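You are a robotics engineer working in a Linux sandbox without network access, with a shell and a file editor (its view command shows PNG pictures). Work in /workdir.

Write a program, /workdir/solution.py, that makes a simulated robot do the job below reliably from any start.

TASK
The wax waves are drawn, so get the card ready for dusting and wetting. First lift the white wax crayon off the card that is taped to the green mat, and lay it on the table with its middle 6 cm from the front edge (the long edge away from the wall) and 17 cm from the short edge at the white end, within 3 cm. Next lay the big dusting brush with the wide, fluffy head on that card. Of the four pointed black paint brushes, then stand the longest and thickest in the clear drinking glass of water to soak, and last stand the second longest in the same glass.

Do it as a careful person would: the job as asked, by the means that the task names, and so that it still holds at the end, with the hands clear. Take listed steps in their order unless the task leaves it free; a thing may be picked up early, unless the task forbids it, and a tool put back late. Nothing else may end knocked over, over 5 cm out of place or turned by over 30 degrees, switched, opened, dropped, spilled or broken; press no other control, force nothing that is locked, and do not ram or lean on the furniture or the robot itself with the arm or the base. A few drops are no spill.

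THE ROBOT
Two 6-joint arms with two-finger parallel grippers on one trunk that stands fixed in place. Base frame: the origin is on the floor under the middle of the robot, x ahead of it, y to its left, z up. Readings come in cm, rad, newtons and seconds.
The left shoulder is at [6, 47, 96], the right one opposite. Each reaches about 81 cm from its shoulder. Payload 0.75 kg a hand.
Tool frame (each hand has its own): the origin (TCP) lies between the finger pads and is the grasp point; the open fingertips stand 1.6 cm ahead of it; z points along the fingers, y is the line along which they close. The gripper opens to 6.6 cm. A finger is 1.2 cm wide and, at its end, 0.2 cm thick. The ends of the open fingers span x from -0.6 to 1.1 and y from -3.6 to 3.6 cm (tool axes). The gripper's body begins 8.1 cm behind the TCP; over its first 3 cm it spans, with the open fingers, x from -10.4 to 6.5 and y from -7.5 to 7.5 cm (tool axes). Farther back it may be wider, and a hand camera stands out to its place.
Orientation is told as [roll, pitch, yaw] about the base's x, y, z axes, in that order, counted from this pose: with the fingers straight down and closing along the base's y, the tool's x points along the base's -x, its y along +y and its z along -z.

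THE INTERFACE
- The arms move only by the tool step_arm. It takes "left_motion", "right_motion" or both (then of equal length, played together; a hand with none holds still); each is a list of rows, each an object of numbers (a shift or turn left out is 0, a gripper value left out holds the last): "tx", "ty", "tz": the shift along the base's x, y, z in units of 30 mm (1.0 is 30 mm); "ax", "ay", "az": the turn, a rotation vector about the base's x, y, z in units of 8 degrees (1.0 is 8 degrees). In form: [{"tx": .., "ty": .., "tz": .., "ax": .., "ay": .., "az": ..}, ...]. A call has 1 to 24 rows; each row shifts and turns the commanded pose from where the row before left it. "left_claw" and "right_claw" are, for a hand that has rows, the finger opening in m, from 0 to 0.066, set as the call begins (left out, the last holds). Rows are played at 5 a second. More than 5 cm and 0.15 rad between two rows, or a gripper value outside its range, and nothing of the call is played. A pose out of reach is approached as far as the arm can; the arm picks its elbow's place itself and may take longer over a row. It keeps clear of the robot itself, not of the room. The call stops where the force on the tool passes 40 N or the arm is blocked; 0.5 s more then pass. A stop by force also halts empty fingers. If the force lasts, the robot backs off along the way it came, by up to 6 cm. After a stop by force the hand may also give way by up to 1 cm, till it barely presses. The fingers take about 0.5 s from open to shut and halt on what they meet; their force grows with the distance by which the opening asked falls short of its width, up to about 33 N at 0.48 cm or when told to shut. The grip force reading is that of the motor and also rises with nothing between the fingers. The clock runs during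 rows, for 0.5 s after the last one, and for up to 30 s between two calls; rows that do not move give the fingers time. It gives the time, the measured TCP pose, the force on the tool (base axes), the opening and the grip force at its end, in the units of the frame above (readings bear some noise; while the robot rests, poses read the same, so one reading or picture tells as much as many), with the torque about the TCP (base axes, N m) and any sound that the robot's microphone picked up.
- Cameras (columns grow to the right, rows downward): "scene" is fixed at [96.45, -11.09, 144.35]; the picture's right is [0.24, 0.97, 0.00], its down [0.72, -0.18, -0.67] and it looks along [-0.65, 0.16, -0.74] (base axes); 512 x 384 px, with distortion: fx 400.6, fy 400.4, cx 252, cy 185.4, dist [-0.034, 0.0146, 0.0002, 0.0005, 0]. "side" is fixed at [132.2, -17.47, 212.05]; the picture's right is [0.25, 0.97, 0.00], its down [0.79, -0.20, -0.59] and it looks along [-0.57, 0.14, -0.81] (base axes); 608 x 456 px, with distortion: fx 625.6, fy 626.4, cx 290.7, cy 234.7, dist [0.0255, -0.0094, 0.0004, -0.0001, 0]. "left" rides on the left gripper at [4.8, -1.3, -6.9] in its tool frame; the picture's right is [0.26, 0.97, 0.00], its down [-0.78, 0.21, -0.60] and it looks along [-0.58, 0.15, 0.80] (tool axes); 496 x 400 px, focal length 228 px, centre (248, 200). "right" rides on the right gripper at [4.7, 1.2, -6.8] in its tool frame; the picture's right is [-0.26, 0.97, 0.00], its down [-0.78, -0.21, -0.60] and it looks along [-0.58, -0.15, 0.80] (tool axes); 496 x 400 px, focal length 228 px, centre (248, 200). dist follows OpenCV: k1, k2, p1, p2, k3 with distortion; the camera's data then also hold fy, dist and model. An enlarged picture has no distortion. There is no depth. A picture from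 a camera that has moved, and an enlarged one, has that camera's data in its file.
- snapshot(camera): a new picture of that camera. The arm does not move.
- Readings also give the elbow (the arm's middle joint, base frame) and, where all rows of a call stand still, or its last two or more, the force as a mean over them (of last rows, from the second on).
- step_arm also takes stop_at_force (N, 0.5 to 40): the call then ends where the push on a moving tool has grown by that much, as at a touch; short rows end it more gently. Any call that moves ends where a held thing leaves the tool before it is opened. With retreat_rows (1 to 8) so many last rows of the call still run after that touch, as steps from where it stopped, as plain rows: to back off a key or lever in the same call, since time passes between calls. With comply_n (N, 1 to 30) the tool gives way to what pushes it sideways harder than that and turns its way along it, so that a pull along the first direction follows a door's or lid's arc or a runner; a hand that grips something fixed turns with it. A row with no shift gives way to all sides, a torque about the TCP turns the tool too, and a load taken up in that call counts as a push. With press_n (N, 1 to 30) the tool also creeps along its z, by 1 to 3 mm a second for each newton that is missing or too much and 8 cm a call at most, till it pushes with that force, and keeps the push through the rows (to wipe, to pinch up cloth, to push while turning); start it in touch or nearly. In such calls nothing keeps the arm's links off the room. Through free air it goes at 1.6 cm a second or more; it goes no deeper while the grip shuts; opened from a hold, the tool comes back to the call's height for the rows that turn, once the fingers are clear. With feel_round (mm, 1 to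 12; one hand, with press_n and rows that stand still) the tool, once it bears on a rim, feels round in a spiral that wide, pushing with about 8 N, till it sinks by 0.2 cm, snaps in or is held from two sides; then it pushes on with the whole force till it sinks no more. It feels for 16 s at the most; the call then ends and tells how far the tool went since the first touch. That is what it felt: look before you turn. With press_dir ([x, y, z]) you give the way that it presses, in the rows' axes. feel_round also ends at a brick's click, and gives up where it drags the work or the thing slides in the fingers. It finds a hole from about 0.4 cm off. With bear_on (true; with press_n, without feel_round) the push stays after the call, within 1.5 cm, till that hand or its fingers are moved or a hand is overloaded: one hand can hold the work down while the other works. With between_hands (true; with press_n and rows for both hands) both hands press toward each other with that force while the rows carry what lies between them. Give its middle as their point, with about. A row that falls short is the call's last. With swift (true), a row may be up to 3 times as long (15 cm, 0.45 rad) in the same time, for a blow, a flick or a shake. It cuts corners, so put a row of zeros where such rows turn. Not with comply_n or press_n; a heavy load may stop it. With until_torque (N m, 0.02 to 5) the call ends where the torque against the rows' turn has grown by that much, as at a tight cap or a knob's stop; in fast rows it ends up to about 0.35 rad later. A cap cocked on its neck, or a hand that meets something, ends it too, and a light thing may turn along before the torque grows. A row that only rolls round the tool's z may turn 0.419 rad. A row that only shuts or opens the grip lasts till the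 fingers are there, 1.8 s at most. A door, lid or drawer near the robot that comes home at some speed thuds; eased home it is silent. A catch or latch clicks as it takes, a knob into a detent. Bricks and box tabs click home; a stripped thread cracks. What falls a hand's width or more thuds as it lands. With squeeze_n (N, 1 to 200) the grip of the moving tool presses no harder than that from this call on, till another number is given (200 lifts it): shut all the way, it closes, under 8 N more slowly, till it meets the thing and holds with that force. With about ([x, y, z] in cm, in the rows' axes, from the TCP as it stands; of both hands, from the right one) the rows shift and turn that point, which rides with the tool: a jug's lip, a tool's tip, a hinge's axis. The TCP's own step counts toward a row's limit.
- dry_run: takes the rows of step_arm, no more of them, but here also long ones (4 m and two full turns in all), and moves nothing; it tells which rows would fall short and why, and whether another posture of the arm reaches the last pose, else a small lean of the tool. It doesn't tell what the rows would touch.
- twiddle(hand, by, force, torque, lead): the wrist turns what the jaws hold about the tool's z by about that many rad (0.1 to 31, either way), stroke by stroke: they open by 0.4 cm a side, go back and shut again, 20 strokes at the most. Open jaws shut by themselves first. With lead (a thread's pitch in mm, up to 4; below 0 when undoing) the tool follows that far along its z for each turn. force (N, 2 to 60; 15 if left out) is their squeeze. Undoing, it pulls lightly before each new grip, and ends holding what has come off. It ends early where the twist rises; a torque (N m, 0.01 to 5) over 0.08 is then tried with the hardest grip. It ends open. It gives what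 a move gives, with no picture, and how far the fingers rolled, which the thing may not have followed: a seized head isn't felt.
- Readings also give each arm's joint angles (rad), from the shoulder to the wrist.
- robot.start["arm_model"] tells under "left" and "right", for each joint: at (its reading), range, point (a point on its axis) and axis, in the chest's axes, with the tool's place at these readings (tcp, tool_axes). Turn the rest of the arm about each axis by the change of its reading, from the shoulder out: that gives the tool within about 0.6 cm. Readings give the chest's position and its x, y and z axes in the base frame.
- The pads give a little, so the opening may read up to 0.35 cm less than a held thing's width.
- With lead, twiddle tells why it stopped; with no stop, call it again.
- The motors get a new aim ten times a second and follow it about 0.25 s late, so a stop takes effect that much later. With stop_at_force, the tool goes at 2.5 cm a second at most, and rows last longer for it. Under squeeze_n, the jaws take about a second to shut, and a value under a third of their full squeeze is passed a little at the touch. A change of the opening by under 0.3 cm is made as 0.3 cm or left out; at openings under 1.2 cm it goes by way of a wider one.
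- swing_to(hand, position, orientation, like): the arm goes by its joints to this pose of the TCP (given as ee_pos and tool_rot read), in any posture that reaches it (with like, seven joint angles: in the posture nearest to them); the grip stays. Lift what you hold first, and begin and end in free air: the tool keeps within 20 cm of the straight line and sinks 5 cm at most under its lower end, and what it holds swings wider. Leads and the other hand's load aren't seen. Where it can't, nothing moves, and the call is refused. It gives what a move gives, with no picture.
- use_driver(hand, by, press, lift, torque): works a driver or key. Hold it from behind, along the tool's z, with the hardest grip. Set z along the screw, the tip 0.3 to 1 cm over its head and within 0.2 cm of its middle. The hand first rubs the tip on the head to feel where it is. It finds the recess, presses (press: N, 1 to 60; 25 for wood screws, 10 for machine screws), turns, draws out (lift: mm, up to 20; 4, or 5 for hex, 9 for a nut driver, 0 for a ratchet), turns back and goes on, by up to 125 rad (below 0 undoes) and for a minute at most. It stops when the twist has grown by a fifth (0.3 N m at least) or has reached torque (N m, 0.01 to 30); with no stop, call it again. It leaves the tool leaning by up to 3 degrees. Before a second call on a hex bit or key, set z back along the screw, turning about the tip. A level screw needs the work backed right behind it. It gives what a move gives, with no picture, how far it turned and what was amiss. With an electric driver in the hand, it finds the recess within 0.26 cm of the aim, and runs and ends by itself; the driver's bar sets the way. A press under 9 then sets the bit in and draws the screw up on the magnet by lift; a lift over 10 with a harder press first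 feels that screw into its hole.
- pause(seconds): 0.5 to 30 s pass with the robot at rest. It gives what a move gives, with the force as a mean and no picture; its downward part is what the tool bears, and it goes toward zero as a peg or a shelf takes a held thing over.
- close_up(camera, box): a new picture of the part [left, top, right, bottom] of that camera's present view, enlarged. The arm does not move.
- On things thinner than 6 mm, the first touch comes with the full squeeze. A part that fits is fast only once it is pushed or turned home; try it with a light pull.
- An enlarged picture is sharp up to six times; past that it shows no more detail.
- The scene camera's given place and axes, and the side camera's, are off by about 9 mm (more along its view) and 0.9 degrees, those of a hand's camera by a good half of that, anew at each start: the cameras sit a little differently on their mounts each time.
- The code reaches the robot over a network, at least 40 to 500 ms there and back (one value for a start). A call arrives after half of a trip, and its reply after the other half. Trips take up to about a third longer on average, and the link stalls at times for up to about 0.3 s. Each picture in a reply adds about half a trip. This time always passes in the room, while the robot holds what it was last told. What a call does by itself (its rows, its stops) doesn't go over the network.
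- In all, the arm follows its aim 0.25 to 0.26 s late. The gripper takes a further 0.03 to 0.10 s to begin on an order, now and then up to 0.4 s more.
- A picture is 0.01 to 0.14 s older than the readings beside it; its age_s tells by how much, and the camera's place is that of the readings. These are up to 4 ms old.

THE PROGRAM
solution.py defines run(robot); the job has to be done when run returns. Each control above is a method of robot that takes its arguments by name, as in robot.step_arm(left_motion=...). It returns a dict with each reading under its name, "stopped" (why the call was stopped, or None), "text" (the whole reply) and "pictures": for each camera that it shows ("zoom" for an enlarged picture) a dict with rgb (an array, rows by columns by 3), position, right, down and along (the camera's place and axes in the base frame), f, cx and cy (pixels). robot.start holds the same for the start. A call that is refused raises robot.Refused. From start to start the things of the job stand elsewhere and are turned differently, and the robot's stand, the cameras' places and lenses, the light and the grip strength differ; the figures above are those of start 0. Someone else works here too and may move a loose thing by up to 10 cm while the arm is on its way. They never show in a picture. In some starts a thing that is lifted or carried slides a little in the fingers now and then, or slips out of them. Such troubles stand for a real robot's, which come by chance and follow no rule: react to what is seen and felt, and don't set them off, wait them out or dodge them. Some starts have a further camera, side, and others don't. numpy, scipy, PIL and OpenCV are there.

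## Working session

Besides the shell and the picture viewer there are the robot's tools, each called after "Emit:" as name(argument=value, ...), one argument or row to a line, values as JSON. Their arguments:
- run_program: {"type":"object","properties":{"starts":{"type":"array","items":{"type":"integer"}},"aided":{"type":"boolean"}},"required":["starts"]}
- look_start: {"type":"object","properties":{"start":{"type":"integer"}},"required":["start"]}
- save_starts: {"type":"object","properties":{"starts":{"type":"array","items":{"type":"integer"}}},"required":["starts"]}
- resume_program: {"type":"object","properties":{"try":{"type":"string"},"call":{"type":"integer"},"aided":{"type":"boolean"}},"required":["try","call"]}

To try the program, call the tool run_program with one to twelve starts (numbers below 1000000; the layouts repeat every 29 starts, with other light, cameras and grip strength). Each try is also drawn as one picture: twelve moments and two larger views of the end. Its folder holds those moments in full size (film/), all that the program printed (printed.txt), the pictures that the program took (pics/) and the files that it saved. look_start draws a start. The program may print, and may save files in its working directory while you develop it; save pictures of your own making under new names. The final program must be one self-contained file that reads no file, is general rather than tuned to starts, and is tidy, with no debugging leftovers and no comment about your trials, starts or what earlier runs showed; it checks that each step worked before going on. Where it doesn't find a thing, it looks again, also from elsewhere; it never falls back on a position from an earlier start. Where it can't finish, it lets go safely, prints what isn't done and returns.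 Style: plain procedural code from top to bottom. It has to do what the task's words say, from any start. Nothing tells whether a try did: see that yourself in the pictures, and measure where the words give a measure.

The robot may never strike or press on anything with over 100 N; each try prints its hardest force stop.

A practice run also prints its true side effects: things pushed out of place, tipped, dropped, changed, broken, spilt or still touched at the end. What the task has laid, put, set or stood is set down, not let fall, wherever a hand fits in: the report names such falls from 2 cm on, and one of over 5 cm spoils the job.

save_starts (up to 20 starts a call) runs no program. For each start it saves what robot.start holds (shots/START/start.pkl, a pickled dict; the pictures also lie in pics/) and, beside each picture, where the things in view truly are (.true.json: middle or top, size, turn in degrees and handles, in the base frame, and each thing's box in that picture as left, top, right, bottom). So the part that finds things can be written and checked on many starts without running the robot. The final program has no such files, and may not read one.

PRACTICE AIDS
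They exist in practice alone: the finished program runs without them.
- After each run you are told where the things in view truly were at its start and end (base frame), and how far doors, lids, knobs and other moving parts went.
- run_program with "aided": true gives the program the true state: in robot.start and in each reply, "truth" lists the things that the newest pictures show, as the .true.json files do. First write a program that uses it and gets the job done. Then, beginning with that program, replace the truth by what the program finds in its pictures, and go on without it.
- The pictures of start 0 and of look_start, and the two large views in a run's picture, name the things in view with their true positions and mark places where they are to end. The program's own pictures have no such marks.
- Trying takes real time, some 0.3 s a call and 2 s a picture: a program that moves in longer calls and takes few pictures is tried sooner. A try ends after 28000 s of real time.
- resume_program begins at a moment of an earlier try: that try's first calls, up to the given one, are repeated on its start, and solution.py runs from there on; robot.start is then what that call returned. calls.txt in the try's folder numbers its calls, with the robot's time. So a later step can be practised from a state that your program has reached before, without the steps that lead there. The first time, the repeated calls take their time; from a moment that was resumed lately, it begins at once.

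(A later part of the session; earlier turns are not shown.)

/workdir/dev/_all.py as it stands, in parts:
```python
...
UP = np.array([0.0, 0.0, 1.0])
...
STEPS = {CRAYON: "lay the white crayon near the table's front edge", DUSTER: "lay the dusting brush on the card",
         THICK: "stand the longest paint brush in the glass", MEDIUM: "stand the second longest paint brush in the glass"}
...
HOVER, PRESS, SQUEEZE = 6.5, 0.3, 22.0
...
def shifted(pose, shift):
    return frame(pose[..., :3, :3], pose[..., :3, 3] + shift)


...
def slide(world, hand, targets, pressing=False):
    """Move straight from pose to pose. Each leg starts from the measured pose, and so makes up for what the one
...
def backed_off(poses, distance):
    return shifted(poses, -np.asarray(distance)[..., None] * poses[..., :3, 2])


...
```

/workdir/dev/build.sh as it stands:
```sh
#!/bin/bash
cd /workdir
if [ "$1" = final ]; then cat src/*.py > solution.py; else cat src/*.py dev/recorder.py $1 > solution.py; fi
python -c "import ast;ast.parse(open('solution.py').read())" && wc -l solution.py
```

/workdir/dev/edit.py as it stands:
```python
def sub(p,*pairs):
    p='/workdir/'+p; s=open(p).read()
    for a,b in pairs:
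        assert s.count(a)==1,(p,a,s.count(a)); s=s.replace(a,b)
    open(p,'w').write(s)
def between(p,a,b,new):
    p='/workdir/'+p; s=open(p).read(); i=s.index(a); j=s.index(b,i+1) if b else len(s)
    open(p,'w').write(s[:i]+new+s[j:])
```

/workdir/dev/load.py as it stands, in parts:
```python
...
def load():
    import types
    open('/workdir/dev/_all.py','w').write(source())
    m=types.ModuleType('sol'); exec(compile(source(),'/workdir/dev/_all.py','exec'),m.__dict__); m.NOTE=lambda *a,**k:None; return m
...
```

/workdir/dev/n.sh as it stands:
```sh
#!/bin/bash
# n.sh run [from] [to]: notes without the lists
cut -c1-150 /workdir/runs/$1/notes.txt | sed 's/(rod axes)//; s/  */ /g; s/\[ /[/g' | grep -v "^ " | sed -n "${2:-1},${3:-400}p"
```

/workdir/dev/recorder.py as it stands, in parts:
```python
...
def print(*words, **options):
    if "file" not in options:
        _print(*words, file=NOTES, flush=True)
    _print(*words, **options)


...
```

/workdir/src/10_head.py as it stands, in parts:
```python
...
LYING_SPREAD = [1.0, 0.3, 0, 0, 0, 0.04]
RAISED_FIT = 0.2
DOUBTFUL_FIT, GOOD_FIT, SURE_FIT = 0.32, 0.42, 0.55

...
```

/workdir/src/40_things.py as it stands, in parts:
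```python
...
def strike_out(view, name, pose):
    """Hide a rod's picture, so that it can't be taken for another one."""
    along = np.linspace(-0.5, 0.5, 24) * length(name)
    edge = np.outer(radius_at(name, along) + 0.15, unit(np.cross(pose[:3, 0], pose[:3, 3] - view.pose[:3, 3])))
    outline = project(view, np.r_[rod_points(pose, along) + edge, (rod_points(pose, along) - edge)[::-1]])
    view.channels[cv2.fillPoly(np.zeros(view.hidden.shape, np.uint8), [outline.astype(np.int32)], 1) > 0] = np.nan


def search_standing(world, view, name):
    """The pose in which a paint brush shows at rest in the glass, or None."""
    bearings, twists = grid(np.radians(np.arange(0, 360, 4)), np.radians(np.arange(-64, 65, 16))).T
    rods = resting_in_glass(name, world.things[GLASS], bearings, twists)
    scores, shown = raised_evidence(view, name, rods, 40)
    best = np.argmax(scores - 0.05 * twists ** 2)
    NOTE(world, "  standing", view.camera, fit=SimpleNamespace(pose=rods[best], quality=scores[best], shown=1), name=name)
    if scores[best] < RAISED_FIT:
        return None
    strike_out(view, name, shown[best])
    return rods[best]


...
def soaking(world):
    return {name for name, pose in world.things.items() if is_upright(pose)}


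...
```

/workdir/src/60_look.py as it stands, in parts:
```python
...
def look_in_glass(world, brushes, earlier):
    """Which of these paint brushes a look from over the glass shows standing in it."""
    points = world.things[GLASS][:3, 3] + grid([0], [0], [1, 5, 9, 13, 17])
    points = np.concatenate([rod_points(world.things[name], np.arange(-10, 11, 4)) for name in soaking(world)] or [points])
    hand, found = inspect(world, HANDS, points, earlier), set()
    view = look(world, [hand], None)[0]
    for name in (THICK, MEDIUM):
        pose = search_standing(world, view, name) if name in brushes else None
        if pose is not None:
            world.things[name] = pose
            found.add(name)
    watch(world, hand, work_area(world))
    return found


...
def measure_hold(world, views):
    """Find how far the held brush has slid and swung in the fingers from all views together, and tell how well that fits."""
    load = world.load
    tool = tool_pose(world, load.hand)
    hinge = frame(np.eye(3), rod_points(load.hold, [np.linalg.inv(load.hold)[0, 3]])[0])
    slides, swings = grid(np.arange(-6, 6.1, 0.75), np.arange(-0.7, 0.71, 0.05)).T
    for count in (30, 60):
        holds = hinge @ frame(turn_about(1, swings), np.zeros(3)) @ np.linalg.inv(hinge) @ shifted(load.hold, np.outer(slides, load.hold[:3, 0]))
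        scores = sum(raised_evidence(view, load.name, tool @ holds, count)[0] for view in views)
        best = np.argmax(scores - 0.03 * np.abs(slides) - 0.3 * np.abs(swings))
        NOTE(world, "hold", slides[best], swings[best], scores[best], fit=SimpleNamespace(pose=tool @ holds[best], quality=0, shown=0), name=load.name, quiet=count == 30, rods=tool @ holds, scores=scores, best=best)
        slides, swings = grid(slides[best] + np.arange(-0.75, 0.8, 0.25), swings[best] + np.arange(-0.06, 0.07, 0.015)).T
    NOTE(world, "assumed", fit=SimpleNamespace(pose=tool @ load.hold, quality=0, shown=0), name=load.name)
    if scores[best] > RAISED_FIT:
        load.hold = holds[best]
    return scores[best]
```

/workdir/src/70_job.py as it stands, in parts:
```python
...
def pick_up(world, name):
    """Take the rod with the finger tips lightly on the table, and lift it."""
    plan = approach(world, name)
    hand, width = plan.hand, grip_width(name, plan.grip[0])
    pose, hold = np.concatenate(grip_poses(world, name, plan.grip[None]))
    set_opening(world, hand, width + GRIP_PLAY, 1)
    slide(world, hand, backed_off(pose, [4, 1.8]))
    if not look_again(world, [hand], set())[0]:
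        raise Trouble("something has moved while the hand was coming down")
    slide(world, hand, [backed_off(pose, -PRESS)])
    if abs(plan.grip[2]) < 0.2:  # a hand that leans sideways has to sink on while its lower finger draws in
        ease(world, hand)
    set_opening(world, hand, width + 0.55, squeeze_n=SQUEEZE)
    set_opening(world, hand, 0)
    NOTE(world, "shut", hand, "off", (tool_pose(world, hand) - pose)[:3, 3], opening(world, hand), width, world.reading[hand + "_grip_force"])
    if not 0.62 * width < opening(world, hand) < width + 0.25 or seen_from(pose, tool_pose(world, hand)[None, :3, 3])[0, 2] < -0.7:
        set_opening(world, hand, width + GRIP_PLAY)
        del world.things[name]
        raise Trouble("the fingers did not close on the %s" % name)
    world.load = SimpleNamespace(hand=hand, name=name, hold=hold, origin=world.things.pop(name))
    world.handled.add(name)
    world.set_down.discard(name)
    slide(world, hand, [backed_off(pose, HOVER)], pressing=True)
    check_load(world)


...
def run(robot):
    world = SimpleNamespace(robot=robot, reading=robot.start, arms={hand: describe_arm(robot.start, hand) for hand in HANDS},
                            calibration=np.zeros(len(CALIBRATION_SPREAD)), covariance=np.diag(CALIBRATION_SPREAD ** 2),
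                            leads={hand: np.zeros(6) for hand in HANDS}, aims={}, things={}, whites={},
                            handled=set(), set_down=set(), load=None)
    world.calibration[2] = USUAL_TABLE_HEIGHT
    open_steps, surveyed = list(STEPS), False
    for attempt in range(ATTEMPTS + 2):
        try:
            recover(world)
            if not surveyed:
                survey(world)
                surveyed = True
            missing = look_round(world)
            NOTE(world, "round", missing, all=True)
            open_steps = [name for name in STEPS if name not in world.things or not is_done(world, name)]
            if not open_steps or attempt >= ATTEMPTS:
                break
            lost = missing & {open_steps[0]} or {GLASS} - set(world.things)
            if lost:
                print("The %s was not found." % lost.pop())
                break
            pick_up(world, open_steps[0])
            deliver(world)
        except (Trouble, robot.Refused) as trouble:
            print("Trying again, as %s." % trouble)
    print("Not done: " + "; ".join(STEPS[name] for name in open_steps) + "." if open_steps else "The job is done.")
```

View /workdir/dev/m1.png

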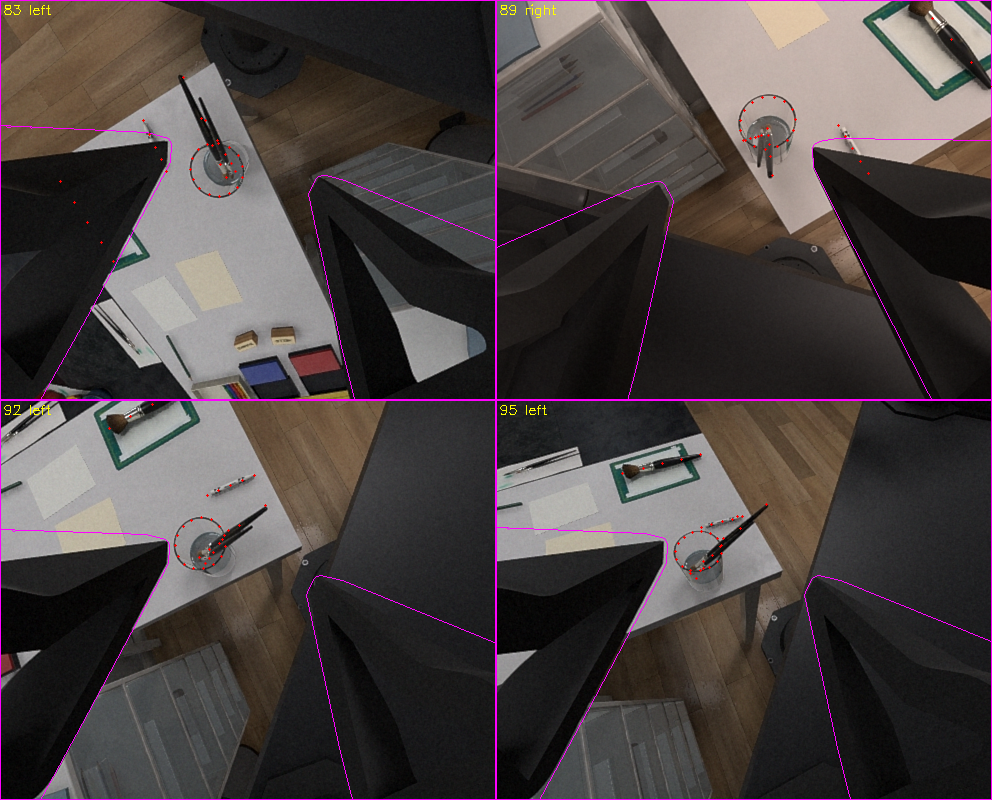

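```bash
cd /workdir && python - <<'EOF'
import sys; sys.path.insert(0,'dev')
from edit import *
sub('src/40_things.py',('''    if scores[best] < RAISED_FIT:
        return None
    strike_out(view, name, shown[best])
    return rods[best]
''','''    strike_out(view, name, shown[best])
    return rods[best] if scores[best] > RAISED_FIT else None
'''))
sub('src/10_head.py',('RAISED_FIT = 0.2\nDOUBTFUL_FIT, GOOD_FIT, SURE_FIT = 0.32, 0.42, 0.55','RAISED_FIT, DOUBTFUL_FIT, GOOD_FIT, SURE_FIT = 0.3, 0.32, 0.42, 0.55'))
sub('src/60_look.py',('''        pose = search_standing(world, view, name) if name in brushes else None
        if pose is not None:
''','''        pose = search_standing(world, view, name) if name in brushes | soaking(world) else None
        if pose is not None:
'''))
EOF
export OPENBLAS_NUM_THREADS=1; dev/n.sh 019_start19 | head -40; cat dev/t36.py; grep -l STOPPED runs/01[6-9]*/notes.txt
```

```text
[5 v2 12s] calibrate left 38 48 1.67
[30 v12 74s] search scene glass q 0.84 shown 1.00 err [-0.2 -0.2 0. ]
[31 v13 74s] search scene dusting brush q 0.97 shown 1.00 err [-0.1 -0.2 0.02] yaw 49.4/49.0 pitch 2.9/3
[32 v14 74s] search scene longest paint q 0.81 shown 1.00 err [-0.02 0.24 -0.05] yaw -44.7/-45.0 pitch 0.0/0
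[33 v15 74s] search scene second longest q 0.93 shown 1.00 err [-0.06 -0.09 0.02] yaw 43.8/44.0 pitch 0.6/1
[34 v16 74s] search scene white crayon q 0.97 shown 1.00 err [-0.56 0.04 -0.08] yaw 124.5/124.0 pitch 0.0/0
[34 v16 74s] round set()
[34 v16 74s] plan white crayon right -1.0 [10. -23. 0.] 7.55
[37 v18 83s] own white crayon q 0.79 shown 1.00 err [-0.02 -0.28 -0.08] yaw 127.6/124.0 pitch -0.0/0
[42 v20 88s] follow scene white crayon q 0.30 shown 1.00 err [-0.6 -0.44 -0.08] yaw 125.0/124.0 pitch 0.0/0
Trying again, as the right hand was stopped (stopped in row 4 (right hand): the force on the tool passed its limit at 40 N (the readings are from afte
[49 v23 98s] round set()
[49 v23 98s] plan white crayon right -1.0 [10. -26. 0.] 8.61
[52 v25 105s] own white crayon q 0.79 shown 1.00 err [-0.25 -0.17 -0.08] yaw 127.5/124.0 pitch 0.0/1
[57 v27 110s] follow scene white crayon q 0.55 shown 1.00 err [-0.6 -0.28 -0.08] yaw 123.2/124.0 pitch -0.0/1
[57 v27 110s] follow right white crayon q 0.49 shown 1.00 err [-0.1 -0.19 -0.08] yaw 123.9/124.0 pitch 0.0/1
[58 v28 110s] search scene white crayon q 0.74 shown 1.00 err [-0.58 -0.22 -0.08] yaw 122.2/124.0 pitch 0.0/1
[59 v28 113s] leg right off [0.36 -0.01 1.11] turn [0.63 -0.68 -0.12]
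[61 v28 116s] shut right off [0.45 0.24 0.52] 0.74 0.8 20.7
[70 v32 129s] leg right off [0.18 0.32 1.03] turn [0.85 -0.84 -0.02]
[70 v32 129s] release white crayon q 0.00 shown 0.00 err [-0.62 -0.26 0.78] yaw 40.4/41.0 pitch 1.2/27
[78 v35 139s] round set()
[78 v35 139s] plan dusting brush right -3.5 [20. 0. 0.] 1.62
[81 v37 144s] own dusting brush q 0.78 shown 1.00 err [0.78 -0.26 0.01] yaw 48.4/49.0 pitch 2.9/3
[90 v39 155s] shut right off [0.45 0.45 0.62] 1.68 1.68 19.5
[99 v43 166s] release dusting brush q 0.00 shown 0.00 err [0.7 -0.32 0.41] yaw 45.5/47.0 pitch 4.0/9
[107 v46 176s] round set()
[107 v46 176s] plan longest paint brush left -1.0 [10. -8. 0.] 1.69
[110 v48 180s] own longest paint q 0.82 shown 0.74 err [0.24 0.25 -0.05] yaw -44.7/-45.0 pitch -0.0/0
[119 v50 191s] shut left off [0.14 -0.1 0.34] 1.01 1.13 18.9
[127 v55 201s] hold scene -0.5 -0.04 longest paint q 0.54 shown 0.69 err [-0.28 0.06 0.01] yaw -137.1/-138.0 pitch -57.3/59
[127 v55 201s] hold right 0.5 0.0 longest paint q 0.61 shown 0.74 err [-0.21 -0.2 -0.09] yaw -138.5/-138.0 pitch -58.2/59
[127 v55 201s] assumed longest paint q 0.00 shown 0.00 err [0.22 -0.04 0.5 ] yaw -139.9/-138.0 pitch -57.6/59
[137 v61 212s] release longest paint q 0.00 shown 0.00 err [-0.28 0.01 -0.21] yaw -134.3/-135.0 pitch -60.2/61
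[148 v65 226s] standing left longest paint q 0.78 shown 1.00 err [-0.26 0.06 -0.2 ] yaw -137.7/-136.0 pitch -53.1/53
[149 v65 229s] round set()
[149 v65 229s] plan second longest paint brush right -3.5 [20. 0. 0.] 1.03
[152 v67 233s] own second longest q 0.79 shown 1.00 err [0.42 -0.24 0.02] yaw 43.7/44.0 pitch 0.6/1
[161 v69 244s] shut right off [0.21 0.33 0.46] 0.66 0.68 24.4
[169 v74 253s] hold scene 0.0 0.04 second longest q 0.30 shown 0.71 err [0.13 -0.17 0.17] yaw -1.9/-8.0 pitch -66.9/80
"""t36.py run from to: the moves"""
from logs import *
L=open_log(sys.argv[1])
for m in L['moves']:
    if int(sys.argv[2])<=m['call']<=int(sys.argv[3]):
        a=m['arguments']; h=[k for k in a if k.endswith('_motion')][0][:-7]; r=m['reply']
        d=np.array([[x.get(k,0) for k in ('tx','ty','tz')] for x in a[h+'_motion']]).sum(0)*3
        print(m['call'],h,len(a[h+'_motion']),d,a.get(h+'_claw'),'->',np.array(r[h+'_ee_pos']),np.array(r[h+'_ft_force']).round(0),r[h+'_gripper_width'],r[h+'_grip_force'],(r['stopped'] or '')[:60],r.get('sound',''))
runs/017_start13/notes.txt
runs/017_start14/notes.txt
runs/019_start19/notes.txt
runs/019_start20/notes.txt
```

```bash
cd /workdir && export OPENBLAS_NUM_THREADS=1; grep -h STOPPED runs/01[5-9]*/notes.txt | cut -c1-200; python dev/t36.py 019_start19 35 72; cat dev/t21.py; python dev/t21.py 2>&1 | tail -70
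```

```text
   call 144 STOPPED stopped in row 1 (left hand): the force on the tool passed its limit at 40 N (the readings are from after the stop); the commanded pose is now the measured one
   call 78 STOPPED stopped in row 8 (right hand): the held thing left the tool; the commanded pose is now the measured one
   call 98 STOPPED stopped in row 1 (right hand): the force on the tool passed its limit at 40 N (the readings are from after the stop); the commanded pose is now the measured one
   call 76 STOPPED stopped in row 1 (right hand): the force on the tool passed its limit at 40 N (the readings are from after the stop); the commanded pose is now the measured one
   call 105 STOPPED stopped in row 1 (right hand): the force on the tool passed its limit at 40 N (the readings are from after the stop); the commanded pose is now the measured one
   call 73 STOPPED stopped in row 2 (right hand): the force on the tool passed its limit at 40 N (the readings are from after the stop); the commanded pose is now the measured one
   call 74 STOPPED stopped in row 1 (right hand): the force on the tool passed its limit at 40 N (the readings are from after the stop); the commanded pose is now the measured one
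   call 43 STOPPED stopped in row 4 (right hand): the force on the tool passed its limit at 40 N (the readings are from after the stop); the commanded pose is now the measured one
   call 78 STOPPED stopped in row 8 (right hand): the held thing left the tool; the commanded pose is now the measured one
   call 126 STOPPED stopped in row 8 (left hand): the held thing left the tool; the commanded pose is now the measured one
35 right 17 [ 35.79  16.65 -32.39] None -> [ 58.94 -10.49  81.89] [-23. -14.   2.] 6.59 0.1  
38 right 1 [0 0 0] 0.023 -> [ 59.05 -10.47  81.84] [-20. -11.   2.] 2.3 0.0  
39 right 4 [ 1.21  1.72 -0.6 ] None -> [60.41 -8.95 81.15] [-26. -17.   3.] 2.3 0.1  
40 right 4 [ 0.46  0.68 -1.9 ] None -> [60.88 -8.12 79.33] [-23. -14.   2.] 2.3 0.0  
43 right 4 [ 0.32  0.74 -1.83] None -> [61.57 -7.26 78.68] [27. 17.  0.] 2.3 0.1 stopped in row 4 (right hand): the force on the tool passed  
44 right 9 [-1.27 -2.61  6.6 ] None -> [60.21 -9.69 83.96] [29. 17. -4.] 2.3 0.1  
45 right 19 [-36.13 -23.37  29.91] None -> [ 24.8  -32.86 117.21] [2. 4. 8.] 2.3 0.1  
46 right 1 [0 0 0] 0.066 -> [ 24.77 -32.82 117.19] [3. 4. 9.] 6.59 0.0  
50 right 19 [ 35.33  23.13 -34.66] None -> [59.57 -9.94 81.91] [-23. -12.   3.] 6.59 0.0  
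53 right 1 [0 0 0] 0.023 -> [59.6  -9.85 81.94] [-24. -14.   1.] 2.34 0.0  
54 right 4 [ 0.94  1.08 -0.63] None -> [60.57 -8.87 81.37] [-26. -14.   3.] 2.34 0.0  
55 right 4 [ 0.36  1.1  -2.  ] None -> [61.01 -7.99 79.24] [-26. -17.   4.] 2.34 0.1  
59 right 4 [ 0.52  0.93 -1.65] None -> [61.91 -7.05 78.72] [-24. -16.  11.] 2.34 0.0  
60 right 3 [0 0 0] 0.013500000000000002 -> [61.9  -6.99 78.5 ] [-25. -16.   8.] 1.33 0.1  
61 right 3 [0 0 0] 0.0 -> [61.92 -6.92 78.4 ] [6. 4. 7.] 0.74 20.7  
62 right 10 [-1.22 -2.87  7.66] None -> [59.97 -9.87 82.62] [27. 16. -4.] 0.74 20.7  
63 right 19 [-22.9   11.74  -2.01] None -> [37.8   2.08 83.78] [1. 1. 3.] 0.74 20.6  
66 right 5 [0.09 0.37 0.63] None -> [37.33  2.05 81.84] [14. 23. -5.] 0.74 20.2  
67 right 6 [-0.16 -0.37 -4.17] None -> [37.47  2.13 80.28] [1. 5. 6.] 0.74 20.6  
70 right 5 [-0.05  0.39 -2.69] None -> [37.6   2.44 78.27] [-12. -20.  12.] 0.74 20.4  
71 right 1 [ 0.11 -0.03  0.73] None -> [37.61  2.46 78.28] [-4. -6.  7.] 0.74 20.0  
72 right 5 [0 0 0] 0.0174 -> [37.58  2.44 78.14] [-5. -6.  4.] 1.76 0.1  
from logs import *
import glob,os
for run in sys.argv[1:]:
    L=open_log(run); M=L['moves']
    for i,m in enumerate(M):
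        if 'squeeze_n' in m['arguments']:
            h=[k for k in m['arguments'] if k.endswith('_motion')][0][:-7]
            print(run,m['call'],h,'w %.2f'%m['reply'][h+'_gripper_width'],' | '.join('%s z%.2f'%(np.array(x['reply'][h+'_ft_force']).round(0),x['reply'][h+'_ee_pos'][2]) for x in M[i-3:i+1]))
```

```bash
cd /workdir && python - <<'EOF'
import sys; sys.path.insert(0,'dev')
from edit import *
sub('src/70_job.py',('''    slide(world, hand, [backed_off(pose, -PRESS)])
    if abs''','''    slide(world, hand, shifted(pose, np.outer([0.7, -PRESS], UP)))
    if abs'''),
('''    open_steps, surveyed = list(STEPS), False
''','''    open_steps, missing, surveyed = list(STEPS), set(), False
'''),
('''    print("Not done: " + "; ".join(STEPS[name] for name in open_steps) + "." if open_steps else "The job is done.")
''','''    for name, step in STEPS.items():
        print("%s: %s." % ("Not done" if name in open_steps else "Not confirmed" if name in missing else "Done", step))
'''))
sub('src/60_look.py',('''from all views together, and tell how well that fits."""''','''from all views together."""'''),('''        load.hold = holds[best]
    return scores[best]
''','''        load.hold = holds[best]
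'''))
EOF
dev/build.sh
```

```text
1665 solution.py
```

Emit:
run_program(
  starts=[19,24,25,26],
  aided=true,
)

```text
start 19: the program ran to its end; ended at 278 s after 189 calls; force stops 0; side effects: none; picture: runs/020_start19/film.png
truly, at the start (base frame, cm): white wax crayon middle [60.6, -7.0, 76.7], turned 124.0 degrees; front of the craft table top [85.2, -35.0, 76.0], turned -45.0 degrees; soft dusting brush middle [50.1, -3.8, 77.0], turned 49.0 degrees; watercolour card middle [62.0, -7.2, 76.2], turned -45.0 degrees; thick paint brush middle [53.1, 14.8, 76.6], turned -45.0 degrees; brush glass top [40.1, 15.1, 77.2], turned 84.0 degrees; medium paint brush middle [43.7, 1.7, 76.4], turned 44.0 degrees; brush glass middle [40.1, 15.1, 80.6], turned 84.0 degrees; bottom-edge tape strip middle [57.1, -12.0, 76.2], turned -45.0 degrees; left-edge tape strip middle [58.3, -3.2, 76.3], turned -135.0 degrees; small craft mat middle [62.2, -7.1, 76.1], turned -45.0 degrees; flat greeting card middle [64.3, 19.1, 76.0], turned -48.0 degrees; right-edge tape strip middle [66.0, -10.9, 76.3], turned -134.0 degrees
truly, at the end (base frame, cm): white wax crayon middle [38.9, 2.2, 76.4], turned 41.0 degrees; front of the craft table top [85.2, -35.0, 76.0], turned -45.0 degrees; soft dusting brush middle [59.7, -9.5, 77.3], turned 44.0 degrees; watercolour card middle [61.3, -7.8, 76.2], turned -45.0 degrees; thick paint brush middle [42.8, 17.6, 86.2], turned -134.0 degrees; brush glass top [40.1, 15.1, 77.2], turned 84.0 degrees; medium paint brush middle [36.9, 15.0, 85.3], turned -22.0 degrees; brush glass middle [40.1, 15.1, 80.6], turned 84.0 degrees
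Trying again, as something has moved while the hand was on its way.
Done: lay the white crayon near the table's front edge.
Done: lay the dusting brush on the card.
Done: stand the longest paint brush in the glass.
Done: stand the second longest paint brush in the glass.
cpu 28.1 pictures 82 MB 495

start 24: the program ran to its end; ended at 426 s after 211 calls; force stops 0; side effects: none; picture: runs/020_start24/film.png
truly, at the start (base frame, cm): white wax crayon middle [37.9, -17.8, 76.7], turned 79.0 degrees; front of the craft table top [35.5, -55.0, 76.0], turned -90.0 degrees; soft dusting brush middle [29.7, -5.0, 77.0], turned -5.0 degrees; watercolour card middle [38.8, -18.9, 76.2], turned -90.0 degrees; thick paint brush middle [48.0, 2.9, 76.6], turned -90.0 degrees; brush glass top [29.8, 15.8, 77.2], turned 16.0 degrees; medium paint brush middle [29.4, 4.3, 76.4], turned -2.0 degrees; brush glass middle [29.8, 15.8, 80.6], turned 16.0 degrees; bottom-edge tape strip middle [31.8, -18.9, 76.2], turned -90.0 degrees; left-edge tape strip middle [39.0, -13.5, 76.3], turned 180.0 degrees; small craft mat middle [39.0, -19.0, 76.1], turned -90.0 degrees; right-edge tape strip middle [38.9, -24.4, 76.3], turned -180.0 degrees; top-edge tape strip middle [45.7, -18.9, 76.2], turned -90.0 degrees
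truly, at the end (base frame, cm): white wax crayon middle [28.4, 1.2, 76.4], turned 0.0 degrees; front of the craft table top [35.5, -55.0, 76.0], turned -90.0 degrees; soft dusting brush middle [41.5, -19.0, 77.2], turned 179.0 degrees; watercolour card middle [39.7, -19.1, 76.2], turned -90.0 degrees; thick paint brush middle [31.6, 19.0, 86.2], turned -121.0 degrees; brush glass top [29.8, 15.8, 77.2], turned 16.0 degrees; medium paint brush middle [32.2, 17.8, 85.2], turned -123.0 degrees; brush glass middle [29.8, 15.8, 80.6], turned 16.0 degrees; right-edge tape strip middle [39.8, -24.5, 76.3], turned -180.0 degrees; bottom-edge tape strip middle [32.8, -19.0, 76.2], turned -90.0 degrees; small craft mat middle [39.9, -19.2, 76.1], turned -90.0 degrees
   call 81 STOPPED stopped in row 9 (right hand): the held thing left the tool; the commanded pose is now the measured one
Trying again, as the right hand was stopped (stopped in row 9 (right hand): the held thing left the tool; the commanded pose is now the measured one).
Done: lay the white crayon near the table's front edge.
Done: lay the dusting brush on the card.
Done: stand the longest paint brush in the glass.
Done: stand the second longest paint brush in the glass.
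cpu 30.4 pictures 87 MB 494

start 25: the program ran to its end; ended at 329 s after 195 calls; force stops 0; side effects: none; picture: runs/020_start25/film.png
truly, at the start (base frame, cm): white wax crayon middle [37.9, -17.8, 76.7], turned 79.0 degrees; front of the craft table top [35.5, -55.0, 76.0], turned -90.0 degrees; soft dusting brush middle [34.0, -6.0, 77.0], turned 0.0 degrees; watercolour card middle [38.8, -18.9, 76.2], turned -90.0 degrees; thick paint brush middle [48.0, 2.9, 76.6], turned -90.0 degrees; brush glass top [32.7, 17.2, 77.2], turned 0.0 degrees; medium paint brush middle [30.5, 2.0, 76.4], turned -19.0 degrees; right-edge tape strip middle [38.9, -24.4, 76.3], turned -180.0 degrees; small craft mat middle [39.0, -19.0, 76.1], turned -90.0 degrees; bottom-edge tape strip middle [31.8, -18.9, 76.2], turned -90.0 degrees; top-edge tape strip middle [45.7, -18.9, 76.2], turned -90.0 degrees; left-edge tape strip middle [39.0, -13.5, 76.3], turned 180.0 degrees; brush glass middle [32.7, 17.2, 80.6], turned 0.0 degrees; practice card middle [61.0, -16.0, 76.0], turned -86.0 degrees; fine paint brush middle [62.2, -32.7, 76.3], turned 4.0 degrees; thin paint brush middle [64.2, -33.5, 76.4], turned 7.0 degrees
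truly, at the end (base frame, cm): white wax crayon middle [29.3, 4.8, 76.4], turned -19.0 degrees; front of the craft table top [35.5, -55.0, 76.0], turned -90.0 degrees; soft dusting brush middle [38.2, -18.6, 77.2], turned -1.0 degrees; watercolour card middle [39.3, -18.4, 76.2], turned -90.0 degrees; thick paint brush middle [33.7, 20.7, 86.1], turned -104.0 degrees; brush glass top [32.7, 17.2, 77.2], turned 0.0 degrees; medium paint brush middle [33.7, 14.3, 85.2], turned 125.0 degrees; brush glass middle [32.7, 17.2, 80.6], turned 0.0 degrees; bottom-edge tape strip middle [32.3, -18.4, 76.2], turned -90.0 degrees; right-edge tape strip middle [39.4, -23.9, 76.3], turned -180.0 degrees; small craft mat middle [39.5, -18.5, 76.1], turned -90.0 degrees; left-edge tape strip middle [39.4, -13.0, 76.3], turned 180.0 degrees; top-edge tape strip middle [46.2, -18.4, 76.2], turned -90.0 degrees
Done: lay the white crayon near the table's front edge.
Done: lay the dusting brush on the card.
Done: stand the longest paint brush in the glass.
Done: stand the second longest paint brush in the glass.
cpu 26.5 pictures 80 MB 453

start 26: the program ran to its end; ended at 282 s after 186 calls; force stops 0; side effects: none; picture: runs/020_start26/film.png
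truly, at the start (base frame, cm): white wax crayon middle [37.9, -17.8, 76.7], turned 79.0 degrees; front of the craft table top [35.5, -55.0, 76.0], turned -90.0 degrees; soft dusting brush middle [34.0, -6.0, 77.0], turned 0.0 degrees; watercolour card middle [38.8, -18.9, 76.2], turned -90.0 degrees; thick paint brush middle [48.0, 2.9, 76.6], turned -90.0 degrees; brush glass top [34.9, 13.4, 77.2], turned -81.0 degrees; medium paint brush middle [36.1, 1.0, 76.4], turned 0.0 degrees; brush glass middle [34.9, 13.4, 80.6], turned -81.0 degrees; bottom-edge tape strip middle [31.8, -18.9, 76.2], turned -90.0 degrees; left-edge tape strip middle [39.0, -13.5, 76.3], turned 180.0 degrees; small craft mat middle [39.0, -19.0, 76.1], turned -90.0 degrees; right-edge tape strip middle [38.9, -24.4, 76.3], turned -180.0 degrees; top-edge tape strip middle [45.7, -18.9, 76.2], turned -90.0 degrees; flat greeting card middle [59.0, -2.0, 76.0], turned -93.0 degrees; practice card middle [61.0, -16.0, 76.0], turned -86.0 degrees; fine paint brush middle [62.2, -32.7, 76.3], turned 4.0 degrees
truly, at the end (base frame, cm): white wax crayon middle [28.7, 4.6, 76.4], turned 0.0 degrees; front of the craft table top [35.5, -55.0, 76.0], turned -90.0 degrees; soft dusting brush middle [37.6, -19.0, 77.2], turned -2.0 degrees; watercolour card middle [39.1, -18.8, 76.2], turned -90.0 degrees; thick paint brush middle [36.6, 16.6, 86.2], turned -123.0 degrees; brush glass top [34.9, 13.4, 77.2], turned -81.0 degrees; medium paint brush middle [36.2, 10.6, 85.2], turned 100.0 degrees; right-edge tape strip middle [39.2, -24.3, 76.3], turned -180.0 degrees; bottom-edge tape strip middle [32.1, -18.8, 76.2], turned -90.0 degrees; small craft mat middle [39.3, -18.9, 76.1], turned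 -90.0 degrees; left-edge tape strip middle [39.2, -13.4, 76.3], turned 180.0 degrees; top-edge tape strip middle [46.0, -18.9, 76.2], turned -90.0 degrees; brush glass middle [34.9, 13.4, 80.6], turned -81.0 degrees
Done: lay the white crayon near the table's front edge.
Done: lay the dusting brush on the card.
Done: stand the longest paint brush in the glass.
Done: stand the second longest paint brush in the glass.
cpu 24.0 pictures 76 MB 474
```

```bash
cd /workdir; for r in 19 24 25 26; do echo == $r; dev/n.sh 020_start$r | grep -v "search scene\|round set"; done
```

```text
== 19
[5 v2 12s] calibrate left 38 48 1.61
[34 v16 74s] plan white crayon right -1.0 [10. -23. 0.] 7.48
[37 v18 84s] own white crayon q 0.73 shown 1.00 err [-0. -0.25 -0.08] yaw 126.8/124.0 pitch -0.0/0
[42 v20 88s] follow scene white crayon q 0.34 shown 1.00 err [-0.67 -0.42 -0.08] yaw 126.5/124.0 pitch -0.0/0
[44 v20 92s] leg right off [0.31 0.19 1.13] turn [0.3 -0.83 -0.22]
[46 v20 94s] shut right off [0.36 0.32 0.56] 0.74 0.8 21.8
[47 v20 97s] leg right off [-0.06 0.13 -1.06] turn [-0.39 0.93 0.11]
[55 v24 107s] leg right off [0.1 0.14 1.07] turn [0.62 -0.54 0.03]
[55 v24 107s] release white crayon q 0.00 shown 0.00 err [-0.39 -0.31 0.81] yaw 40.3/41.0 pitch 0.8/117
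[63 v27 118s] plan dusting brush right -3.5 [20. 0. 0.] 1.62
[66 v29 123s] own dusting brush q 0.75 shown 1.00 err [0.92 -0.2 0.02] yaw 48.5/49.0 pitch 2.9/3
[76 v31 135s] shut right off [-0.03 0.38 0.65] 1.68 1.68 19.4
[85 v35 146s] release dusting brush q 0.00 shown 0.00 err [0.17 -0.13 0.62] yaw 44.8/44.0 pitch 3.5/4
[93 v38 156s] plan longest paint brush left -1.0 [10. -8. 0.] 1.69
[96 v40 161s] search left longest paint none
[96 v40 161s] changed {'longest paint brush'} ['glass', 'longest paint brush', 'second longest paint brush', 'white crayon', 'dusting brush'] [0.24 0.
Trying again, as something has moved while the hand was on its way.
[101 v43 169s] follow scene longest paint q 0.04 shown 1.00 err [12.21 -0.78 -0.05] yaw 140.8/-46.0 pitch 0.0/0
[101 v43 169s] follow left longest paint q 0.11 shown 1.00 err [5.26 0.07 -0.05] yaw -48.1/-46.0 pitch 0.0/0
[101 v43 169s] follow right longest paint q -0.03 shown 1.00 err [5.51 -0.03 -0.05] yaw -49.5/-46.0 pitch 0.0/0
[102 v44 169s] plan longest paint brush left -4.0 [10. -8. 0.] 0.73
[105 v46 175s] calibrate left 72 97 1.12
[105 v46 175s] own longest paint q 0.86 shown 0.94 err [0.35 0.15 -0.05] yaw -46.2/-46.0 pitch -0.0/0
[115 v48 186s] shut left off [0.31 -0.15 0.36] 0.9 0.96 20.6
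[124 v53 198s] hold 0.0 -0.01 1.72 longest paint q 0.00 shown 0.00 err [0.33 -0.01 0.47] yaw -138.6/-138.0 pitch -57.5/59
[124 v53 198s] assumed longest paint q 0.00 shown 0.00 err [0.32 -0.01 0.43] yaw -138.4/-138.0 pitch -58.0/59
[134 v59 207s] release longest paint q 0.00 shown 0.00 err [0.29 -0.06 0.44] yaw -134.4/-133.0 pitch -60.3/62
[145 v63 221s] standing left longest paint q 0.50 shown 1.00 err [-0.35 -0.24 -0.19] yaw -136.1/-133.0 pitch -53.3/53
[146 v63 224s] plan second longest paint brush right -3.5 [20. 0. 0.] 1.05
[149 v65 228s] own second longest q 0.79 shown 1.00 err [0.04 -0.16 0.02] yaw 43.9/44.0 pitch 0.6/1
[159 v67 240s] shut right off [0.29 0.38 0.5 ] 0.66 0.68 24.6
[167 v72 250s] hold 0.0 0.02 1.07 second longest q 0.00 shown 0.00 err [0.27 0.2 0.34] yaw -21.7/-22.0 pitch -63.8/74
[167 v72 250s] assumed second longest q 0.00 shown 0.00 err [0.27 0.2 0.39] yaw -23.2/-22.0 pitch -63.3/74
[177 v78 259s] release second longest q 0.00 shown 0.00 err [0.22 0.17 0.26] yaw -14.5/-15.0 pitch -64.2/77
[188 v82 275s] standing left longest paint q 0.46 shown 1.00 err [-0.19 0.27 -0.06] yaw -131.5/-134.0 pitch -53.3/53
[188 v82 275s] standing left second longest q 0.49 shown 1.00 err [0.05 0.05 0.35] yaw -20.3/-22.0 pitch -54.8/61
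Done: lay the white crayon near the table's front edge.
Done: lay the dusting brush on the card.
Done: stand the longest paint brush in the glass.
Done: stand the second longest paint brush in the glass.
cpu 28.1 pictures 82 MB 495
== 24
[33 v16 80s] plan white crayon right 0.0 [-10. 0. 180.] 0.1
[37 v18 100s] own white crayon q 0.66 shown 1.00 err [0.52 -0.15 -0.08] yaw -100.6/79.0 pitch 0.0/0
[47 v20 117s] shut right off [0.16 0.38 0.3 ] 0.73 0.8 24.7
[56 v24 134s] release white crayon q 0.00 shown 0.00 err [0.27 0.16 0.26] yaw 179.3/-1.0 pitch -0.4/128
[65 v27 150s] plan dusting brush right -0.5 [0. 0. 180.] 0.07
[70 v29 167s] own dusting brush q 0.90 shown 0.76 err [1.13 -0.11 -0. ] yaw -5.1/-5.0 pitch 2.9/3
[80 v31 184s] shut right off [0.05 0.25 0.23] 1.75 1.9 20.1
Trying again, as the right hand was stopped (stopped in row 9 (right hand): the held thing left the tool; the commanded pose is now the measured one).
[87 v35 194s] plan dusting brush right -0.5 [-10. 0. 180.] 0.19
[90 v37 202s] own dusting brush q 0.76 shown 0.76 err [0.79 -0.1 0. ] yaw -4.3/-4.0 pitch 2.9/3
[100 v39 219s] shut right off [-0. 0.1 0.21] 1.78 1.9 20.0
[110 v43 240s] release dusting brush q 0.00 shown 0.00 err [-0.15 0.2 0.29] yaw 179.8/179.0 pitch 2.5/4
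[118 v46 252s] plan longest paint brush left -4.0 [20. 0. 180.] 1.36
[121 v48 259s] own longest paint q 0.92 shown 0.77 err [-0.03 0.2 -0.05] yaw -89.6/-90.0 pitch -0.0/0
[131 v50 276s] shut left off [0.25 -0.12 0.34] 0.88 0.96 20.7
[137 v53 287s] follow right second longest q 0.50 shown 1.00 err [-0.06 -0.16 0.02] yaw -2.4/-2.0 pitch 0.6/1
[137 v53 287s] search left second longest none
[138 v54 287s] rival second longest third longest 0.76 0.8
[138 v54 287s] search right second longest q 0.76 shown 1.00 err [0.01 -0.3 0.02] yaw -1.7/-2.0 pitch 0.6/1
[140 v56 287s] hold 0.0 0.0 1.75 longest paint q 0.00 shown 0.00 err [-0.1 0.01 0.37] yaw -123.6/-124.0 pitch -59.4/60
[140 v56 287s] assumed longest paint q 0.00 shown 0.00 err [-0.1 0.01 0.37] yaw -123.6/-124.0 pitch -59.4/60
[145 v59 297s] follow right second longest q 0.49 shown 1.00 err [0.01 -0.18 0.02] yaw -2.5/-2.0 pitch 0.6/1
[145 v59 297s] search left second longest none
[146 v60 297s] rival second longest third longest 0.78 0.8
[146 v60 297s] search right second longest q 0.78 shown 1.00 err [-0.02 -0.3 0.02] yaw -1.7/-2.0 pitch 0.6/1
[150 v63 304s] follow right second longest q 0.51 shown 1.00 err [0.02 -0.16 0.02] yaw -2.2/-2.0 pitch 0.6/1
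[150 v63 304s] search left second longest none
[151 v64 304s] rival second longest third longest 0.78 0.79
[151 v64 304s] search right second longest q 0.78 shown 1.00 err [-0.05 -0.3 0.02] yaw -1.8/-2.0 pitch 0.6/1
[152 v64 310s] release longest paint q 0.00 shown 0.00 err [-0.1 -0.02 0.3 ] yaw -120.5/-120.0 pitch -60.2/61
[164 v68 335s] standing left longest paint q 0.52 shown 1.00 err [-0.05 -0.25 -0.13] yaw -125.1/-121.0 pitch -53.3/53
[165 v68 338s] plan second longest paint brush left -5.0 [0. 0. 180.] 1.07
[169 v70 347s] own second longest q 0.95 shown 0.56 err [2.09 0.05 0.02] yaw -2.0/-2.0 pitch 0.6/1
[179 v72 364s] shut left off [0.07 -0.06 0.09] 0.53 0.6 26.5
[188 v77 380s] hold 0.25 -0.0 1.73 second longest q 0.00 shown 0.00 err [-0. 0.06 0.2 ] yaw -139.6/-140.0 pitch -63.6/63
[188 v77 380s] assumed second longest q 0.00 shown 0.00 err [-0.25 0.06 0.22] yaw -139.7/-140.0 pitch -63.3/63
[198 v83 398s] release second longest q 0.00 shown 0.00 err [0.01 0.05 0.11] yaw -135.7/-136.0 pitch -64.4/65
[210 v87 422s] standing left longest paint q 0.44 shown 1.00 err [-0.09 -0.58 -0.16] yaw -121.1/-121.0 pitch -53.3/53
[210 v87 422s] standing left second longest q 0.34 shown 1.00 err [-0.38 0.08 0. ] yaw -116.2/-123.0 pitch -56.8/58
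Done: lay the white crayon near the table's front edge.
Done: lay the dusting brush on the card.
Done: stand the longest paint brush in the glass.
Done: stand the second longest paint brush in the glass.
cpu 30.4 pictures 87 MB 494
== 25
[17 v6 46s] calibrate right 33 48 6.62
[20 v7 55s] calibrate right 36 48 4.09
[31 v15 66s] rival second longest third longest 0.79 0.73
[32 v16 66s] plan white crayon right -1.0 [10. 0. 0.] 0.25
[36 v18 82s] own white crayon q 0.56 shown 1.00 err [-0.4 -0.06 -0.08] yaw 79.7/79.0 pitch -0.0/0
[46 v20 95s] shut right off [0.07 0.32 0.28] 0.75 0.8 23.6
[54 v24 106s] follow scene second longest q 0.53 shown 0.62 err [-0.2 -0.03 0.02] yaw -20.2/-19.0 pitch 0.6/1
[55 v24 109s] release white crayon q 0.00 shown 0.00 err [-0.57 0.07 0.31] yaw -19.7/-20.0 pitch 0.4/10
[64 v27 122s] plan dusting brush right -0.5 [10. 0. 180.] 0.09
[69 v29 137s] own dusting brush q 1.00 shown 0.76 err [0.11 0.08 0.01] yaw 0.7/0.0 pitch 2.9/3
[79 v31 150s] shut right off [0.24 0.16 0.31] 1.78 1.9 19.0
[88 v35 162s] release dusting brush q 0.00 shown 0.00 err [-0.1 -0.15 0.23] yaw 0.1/-1.0 pitch 3.7/9
[96 v38 171s] plan longest paint brush left -2.5 [20. 8. 180.] 1.65
[99 v40 176s] own longest paint q 0.77 shown 0.86 err [-0.09 0.15 -0.05] yaw -89.9/-90.0 pitch 0.0/0
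[109 v42 188s] shut left off [0.21 -0.26 0.53] 0.97 1.04 20.8
[117 v47 200s] hold 0.0 0.05 1.17 longest paint q 0.00 shown 0.00 err [0.12 0.07 0.48] yaw -107.8/-108.0 pitch -56.7/59
[117 v47 200s] assumed longest paint q 0.00 shown 0.00 err [0.1 0.07 0.32] yaw -106.5/-108.0 pitch -59.5/59
[127 v53 210s] release longest paint q 0.00 shown 0.00 err [0.2 -0.01 0.36] yaw -104.4/-105.0 pitch -60.5/63
[139 v57 232s] standing left longest paint q 0.33 shown 1.00 err [-0.03 -0.32 -0.05] yaw -103.6/-104.0 pitch -53.1/53
[140 v57 236s] plan second longest paint brush left -3.5 [10. 8. 0.] 1.99
[143 v59 240s] own second longest q 0.88 shown 1.00 err [0.34 0.05 0.02] yaw -18.7/-19.0 pitch 0.6/1
[153 v61 253s] shut left off [-0.01 -0.2 0.24] 0.63 0.68 23.3
[162 v66 268s] hold 0.25 0.02 1.2 second longest q 0.00 shown 0.00 err [-0.04 -0.09 0.08] yaw 121.8/123.0 pitch -62.6/64
[162 v66 268s] assumed second longest q 0.00 shown 0.00 err [-0.29 -0.09 0.13] yaw 122.7/123.0 pitch -61.8/64
[172 v72 279s] release second longest q 0.00 shown 0.00 err [-0. -0.03 0.11] yaw 120.5/122.0 pitch -64.0/66
[184 v76 302s] standing left longest paint q 0.28 shown 1.00 err [-0.14 0.43 0. ] yaw -103.0/-104.0 pitch -54.1/53
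[184 v76 302s] standing left second longest q 0.42 shown 1.00 err [0.23 -0.35 0.05] yaw 124.4/125.0 pitch -52.6/55
[189 v79 308s] refused scene longest paint q 0.63 shown 1.00 err [-5.56 -5.01 -9.55] yaw -65.3/-104.0 pitch 0.0/53
[189 v79 308s] search right longest paint none
[193 v80 321s] standing left longest paint q 0.41 shown 1.00 err [-0.07 -0.19 -0.05] yaw -99.3/-104.0 pitch -53.3/53
[193 v80 321s] standing left second longest q 0.39 shown 1.00 err [0.14 0.12 0.08] yaw 124.6/125.0 pitch -53.4/55
Done: lay the white crayon near the table's front edge.
Done: lay the dusting brush on the card.
Done: stand the longest paint brush in the glass.
Done: stand the second longest paint brush in the glass.
cpu 26.5 pictures 80 MB 453
== 26
[17 v6 43s] calibrate right 29 48 1.58
[20 v7 52s] calibrate right 36 48 6.89
[32 v16 63s] plan white crayon right -1.0 [10. 0. 0.] 0.24
[36 v18 77s] own white crayon q 0.51 shown 1.00 err [-0.47 -0.13 -0.08] yaw 78.7/79.0 pitch -0.0/0
[46 v20 89s] shut right off [0.26 0.11 0.2 ] 0.73 0.8 23.1
[55 v24 102s] release white crayon q 0.00 shown 0.00 err [-0.13 -0.21 0.12] yaw -0.4/0.0 pitch 0.1/2
[64 v27 114s] plan dusting brush right -0.5 [10. 0. 180.] 0.09
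[69 v29 128s] own dusting brush q 1.00 shown 0.76 err [-0.03 0.01 0. ] yaw 0.5/0.0 pitch 2.9/3
[79 v31 139s] shut right off [0.02 0.09 0.17] 1.78 1.9 20.4
[88 v35 149s] release dusting brush q 0.00 shown 0.00 err [0.08 -0.31 0.18] yaw 0.0/-1.0 pitch 3.1/9
[96 v38 158s] plan longest paint brush left -4.0 [20. 0. 180.] 1.39
[99 v40 163s] own longest paint q 0.91 shown 0.71 err [-0.2 0.24 -0.05] yaw -89.5/-90.0 pitch -0.0/0
[109 v42 174s] shut left off [0.15 -0.01 0.17] 0.86 0.96 20.5
[117 v47 184s] hold 0.25 0.01 1.71 longest paint q 0.00 shown 0.00 err [-0.03 0.09 0.07] yaw -125.4/-127.0 pitch -59.1/62
[117 v47 184s] assumed longest paint q 0.00 shown 0.00 err [-0.28 0.09 0.04] yaw -125.1/-127.0 pitch -59.4/62
[127 v53 192s] release longest paint q 0.00 shown 0.00 err [0.14 0.15 0.1 ] yaw -120.7/-122.0 pitch -60.4/64
[139 v57 212s] standing left longest paint q 0.56 shown 1.00 err [-0.17 -0.66 -0. ] yaw -121.3/-123.0 pitch -54.1/63
[140 v57 214s] plan second longest paint brush left -2.0 [20. 0. 0.] 0.72
[144 v59 222s] own second longest q 0.94 shown 0.88 err [0.41 -0.02 0.02] yaw 0.3/0.0 pitch 0.6/1
[154 v61 233s] shut left off [0.04 -0.05 0.25] 0.73 0.77 22.1
[163 v66 247s] hold 0.5 0.01 1.12 second longest q 0.00 shown 0.00 err [0.33 -0.13 0.21] yaw 91.0/92.0 pitch -61.6/76
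[163 v66 247s] assumed second longest q 0.00 shown 0.00 err [-0.17 -0.13 0.22] yaw 91.6/92.0 pitch -61.5/76
[173 v72 257s] release second longest q 0.00 shown 0.00 err [0.47 -0.02 0.19] yaw 89.6/91.0 pitch -64.3/77
[185 v76 278s] standing left longest paint q 0.67 shown 1.00 err [-0.06 -0.21 0.09] yaw -120.9/-123.0 pitch -53.3/63
[185 v76 278s] standing left second longest q 0.48 shown 1.00 err [-0.12 0.02 0.01] yaw 99.2/100.0 pitch -53.4/71
Done: lay the white crayon near the table's front edge.
Done: lay the dusting brush on the card.
Done: stand the longest paint brush in the glass.
Done: stand the second longest paint brush in the glass.
cpu 24.0 pictures 76 MB 474
```

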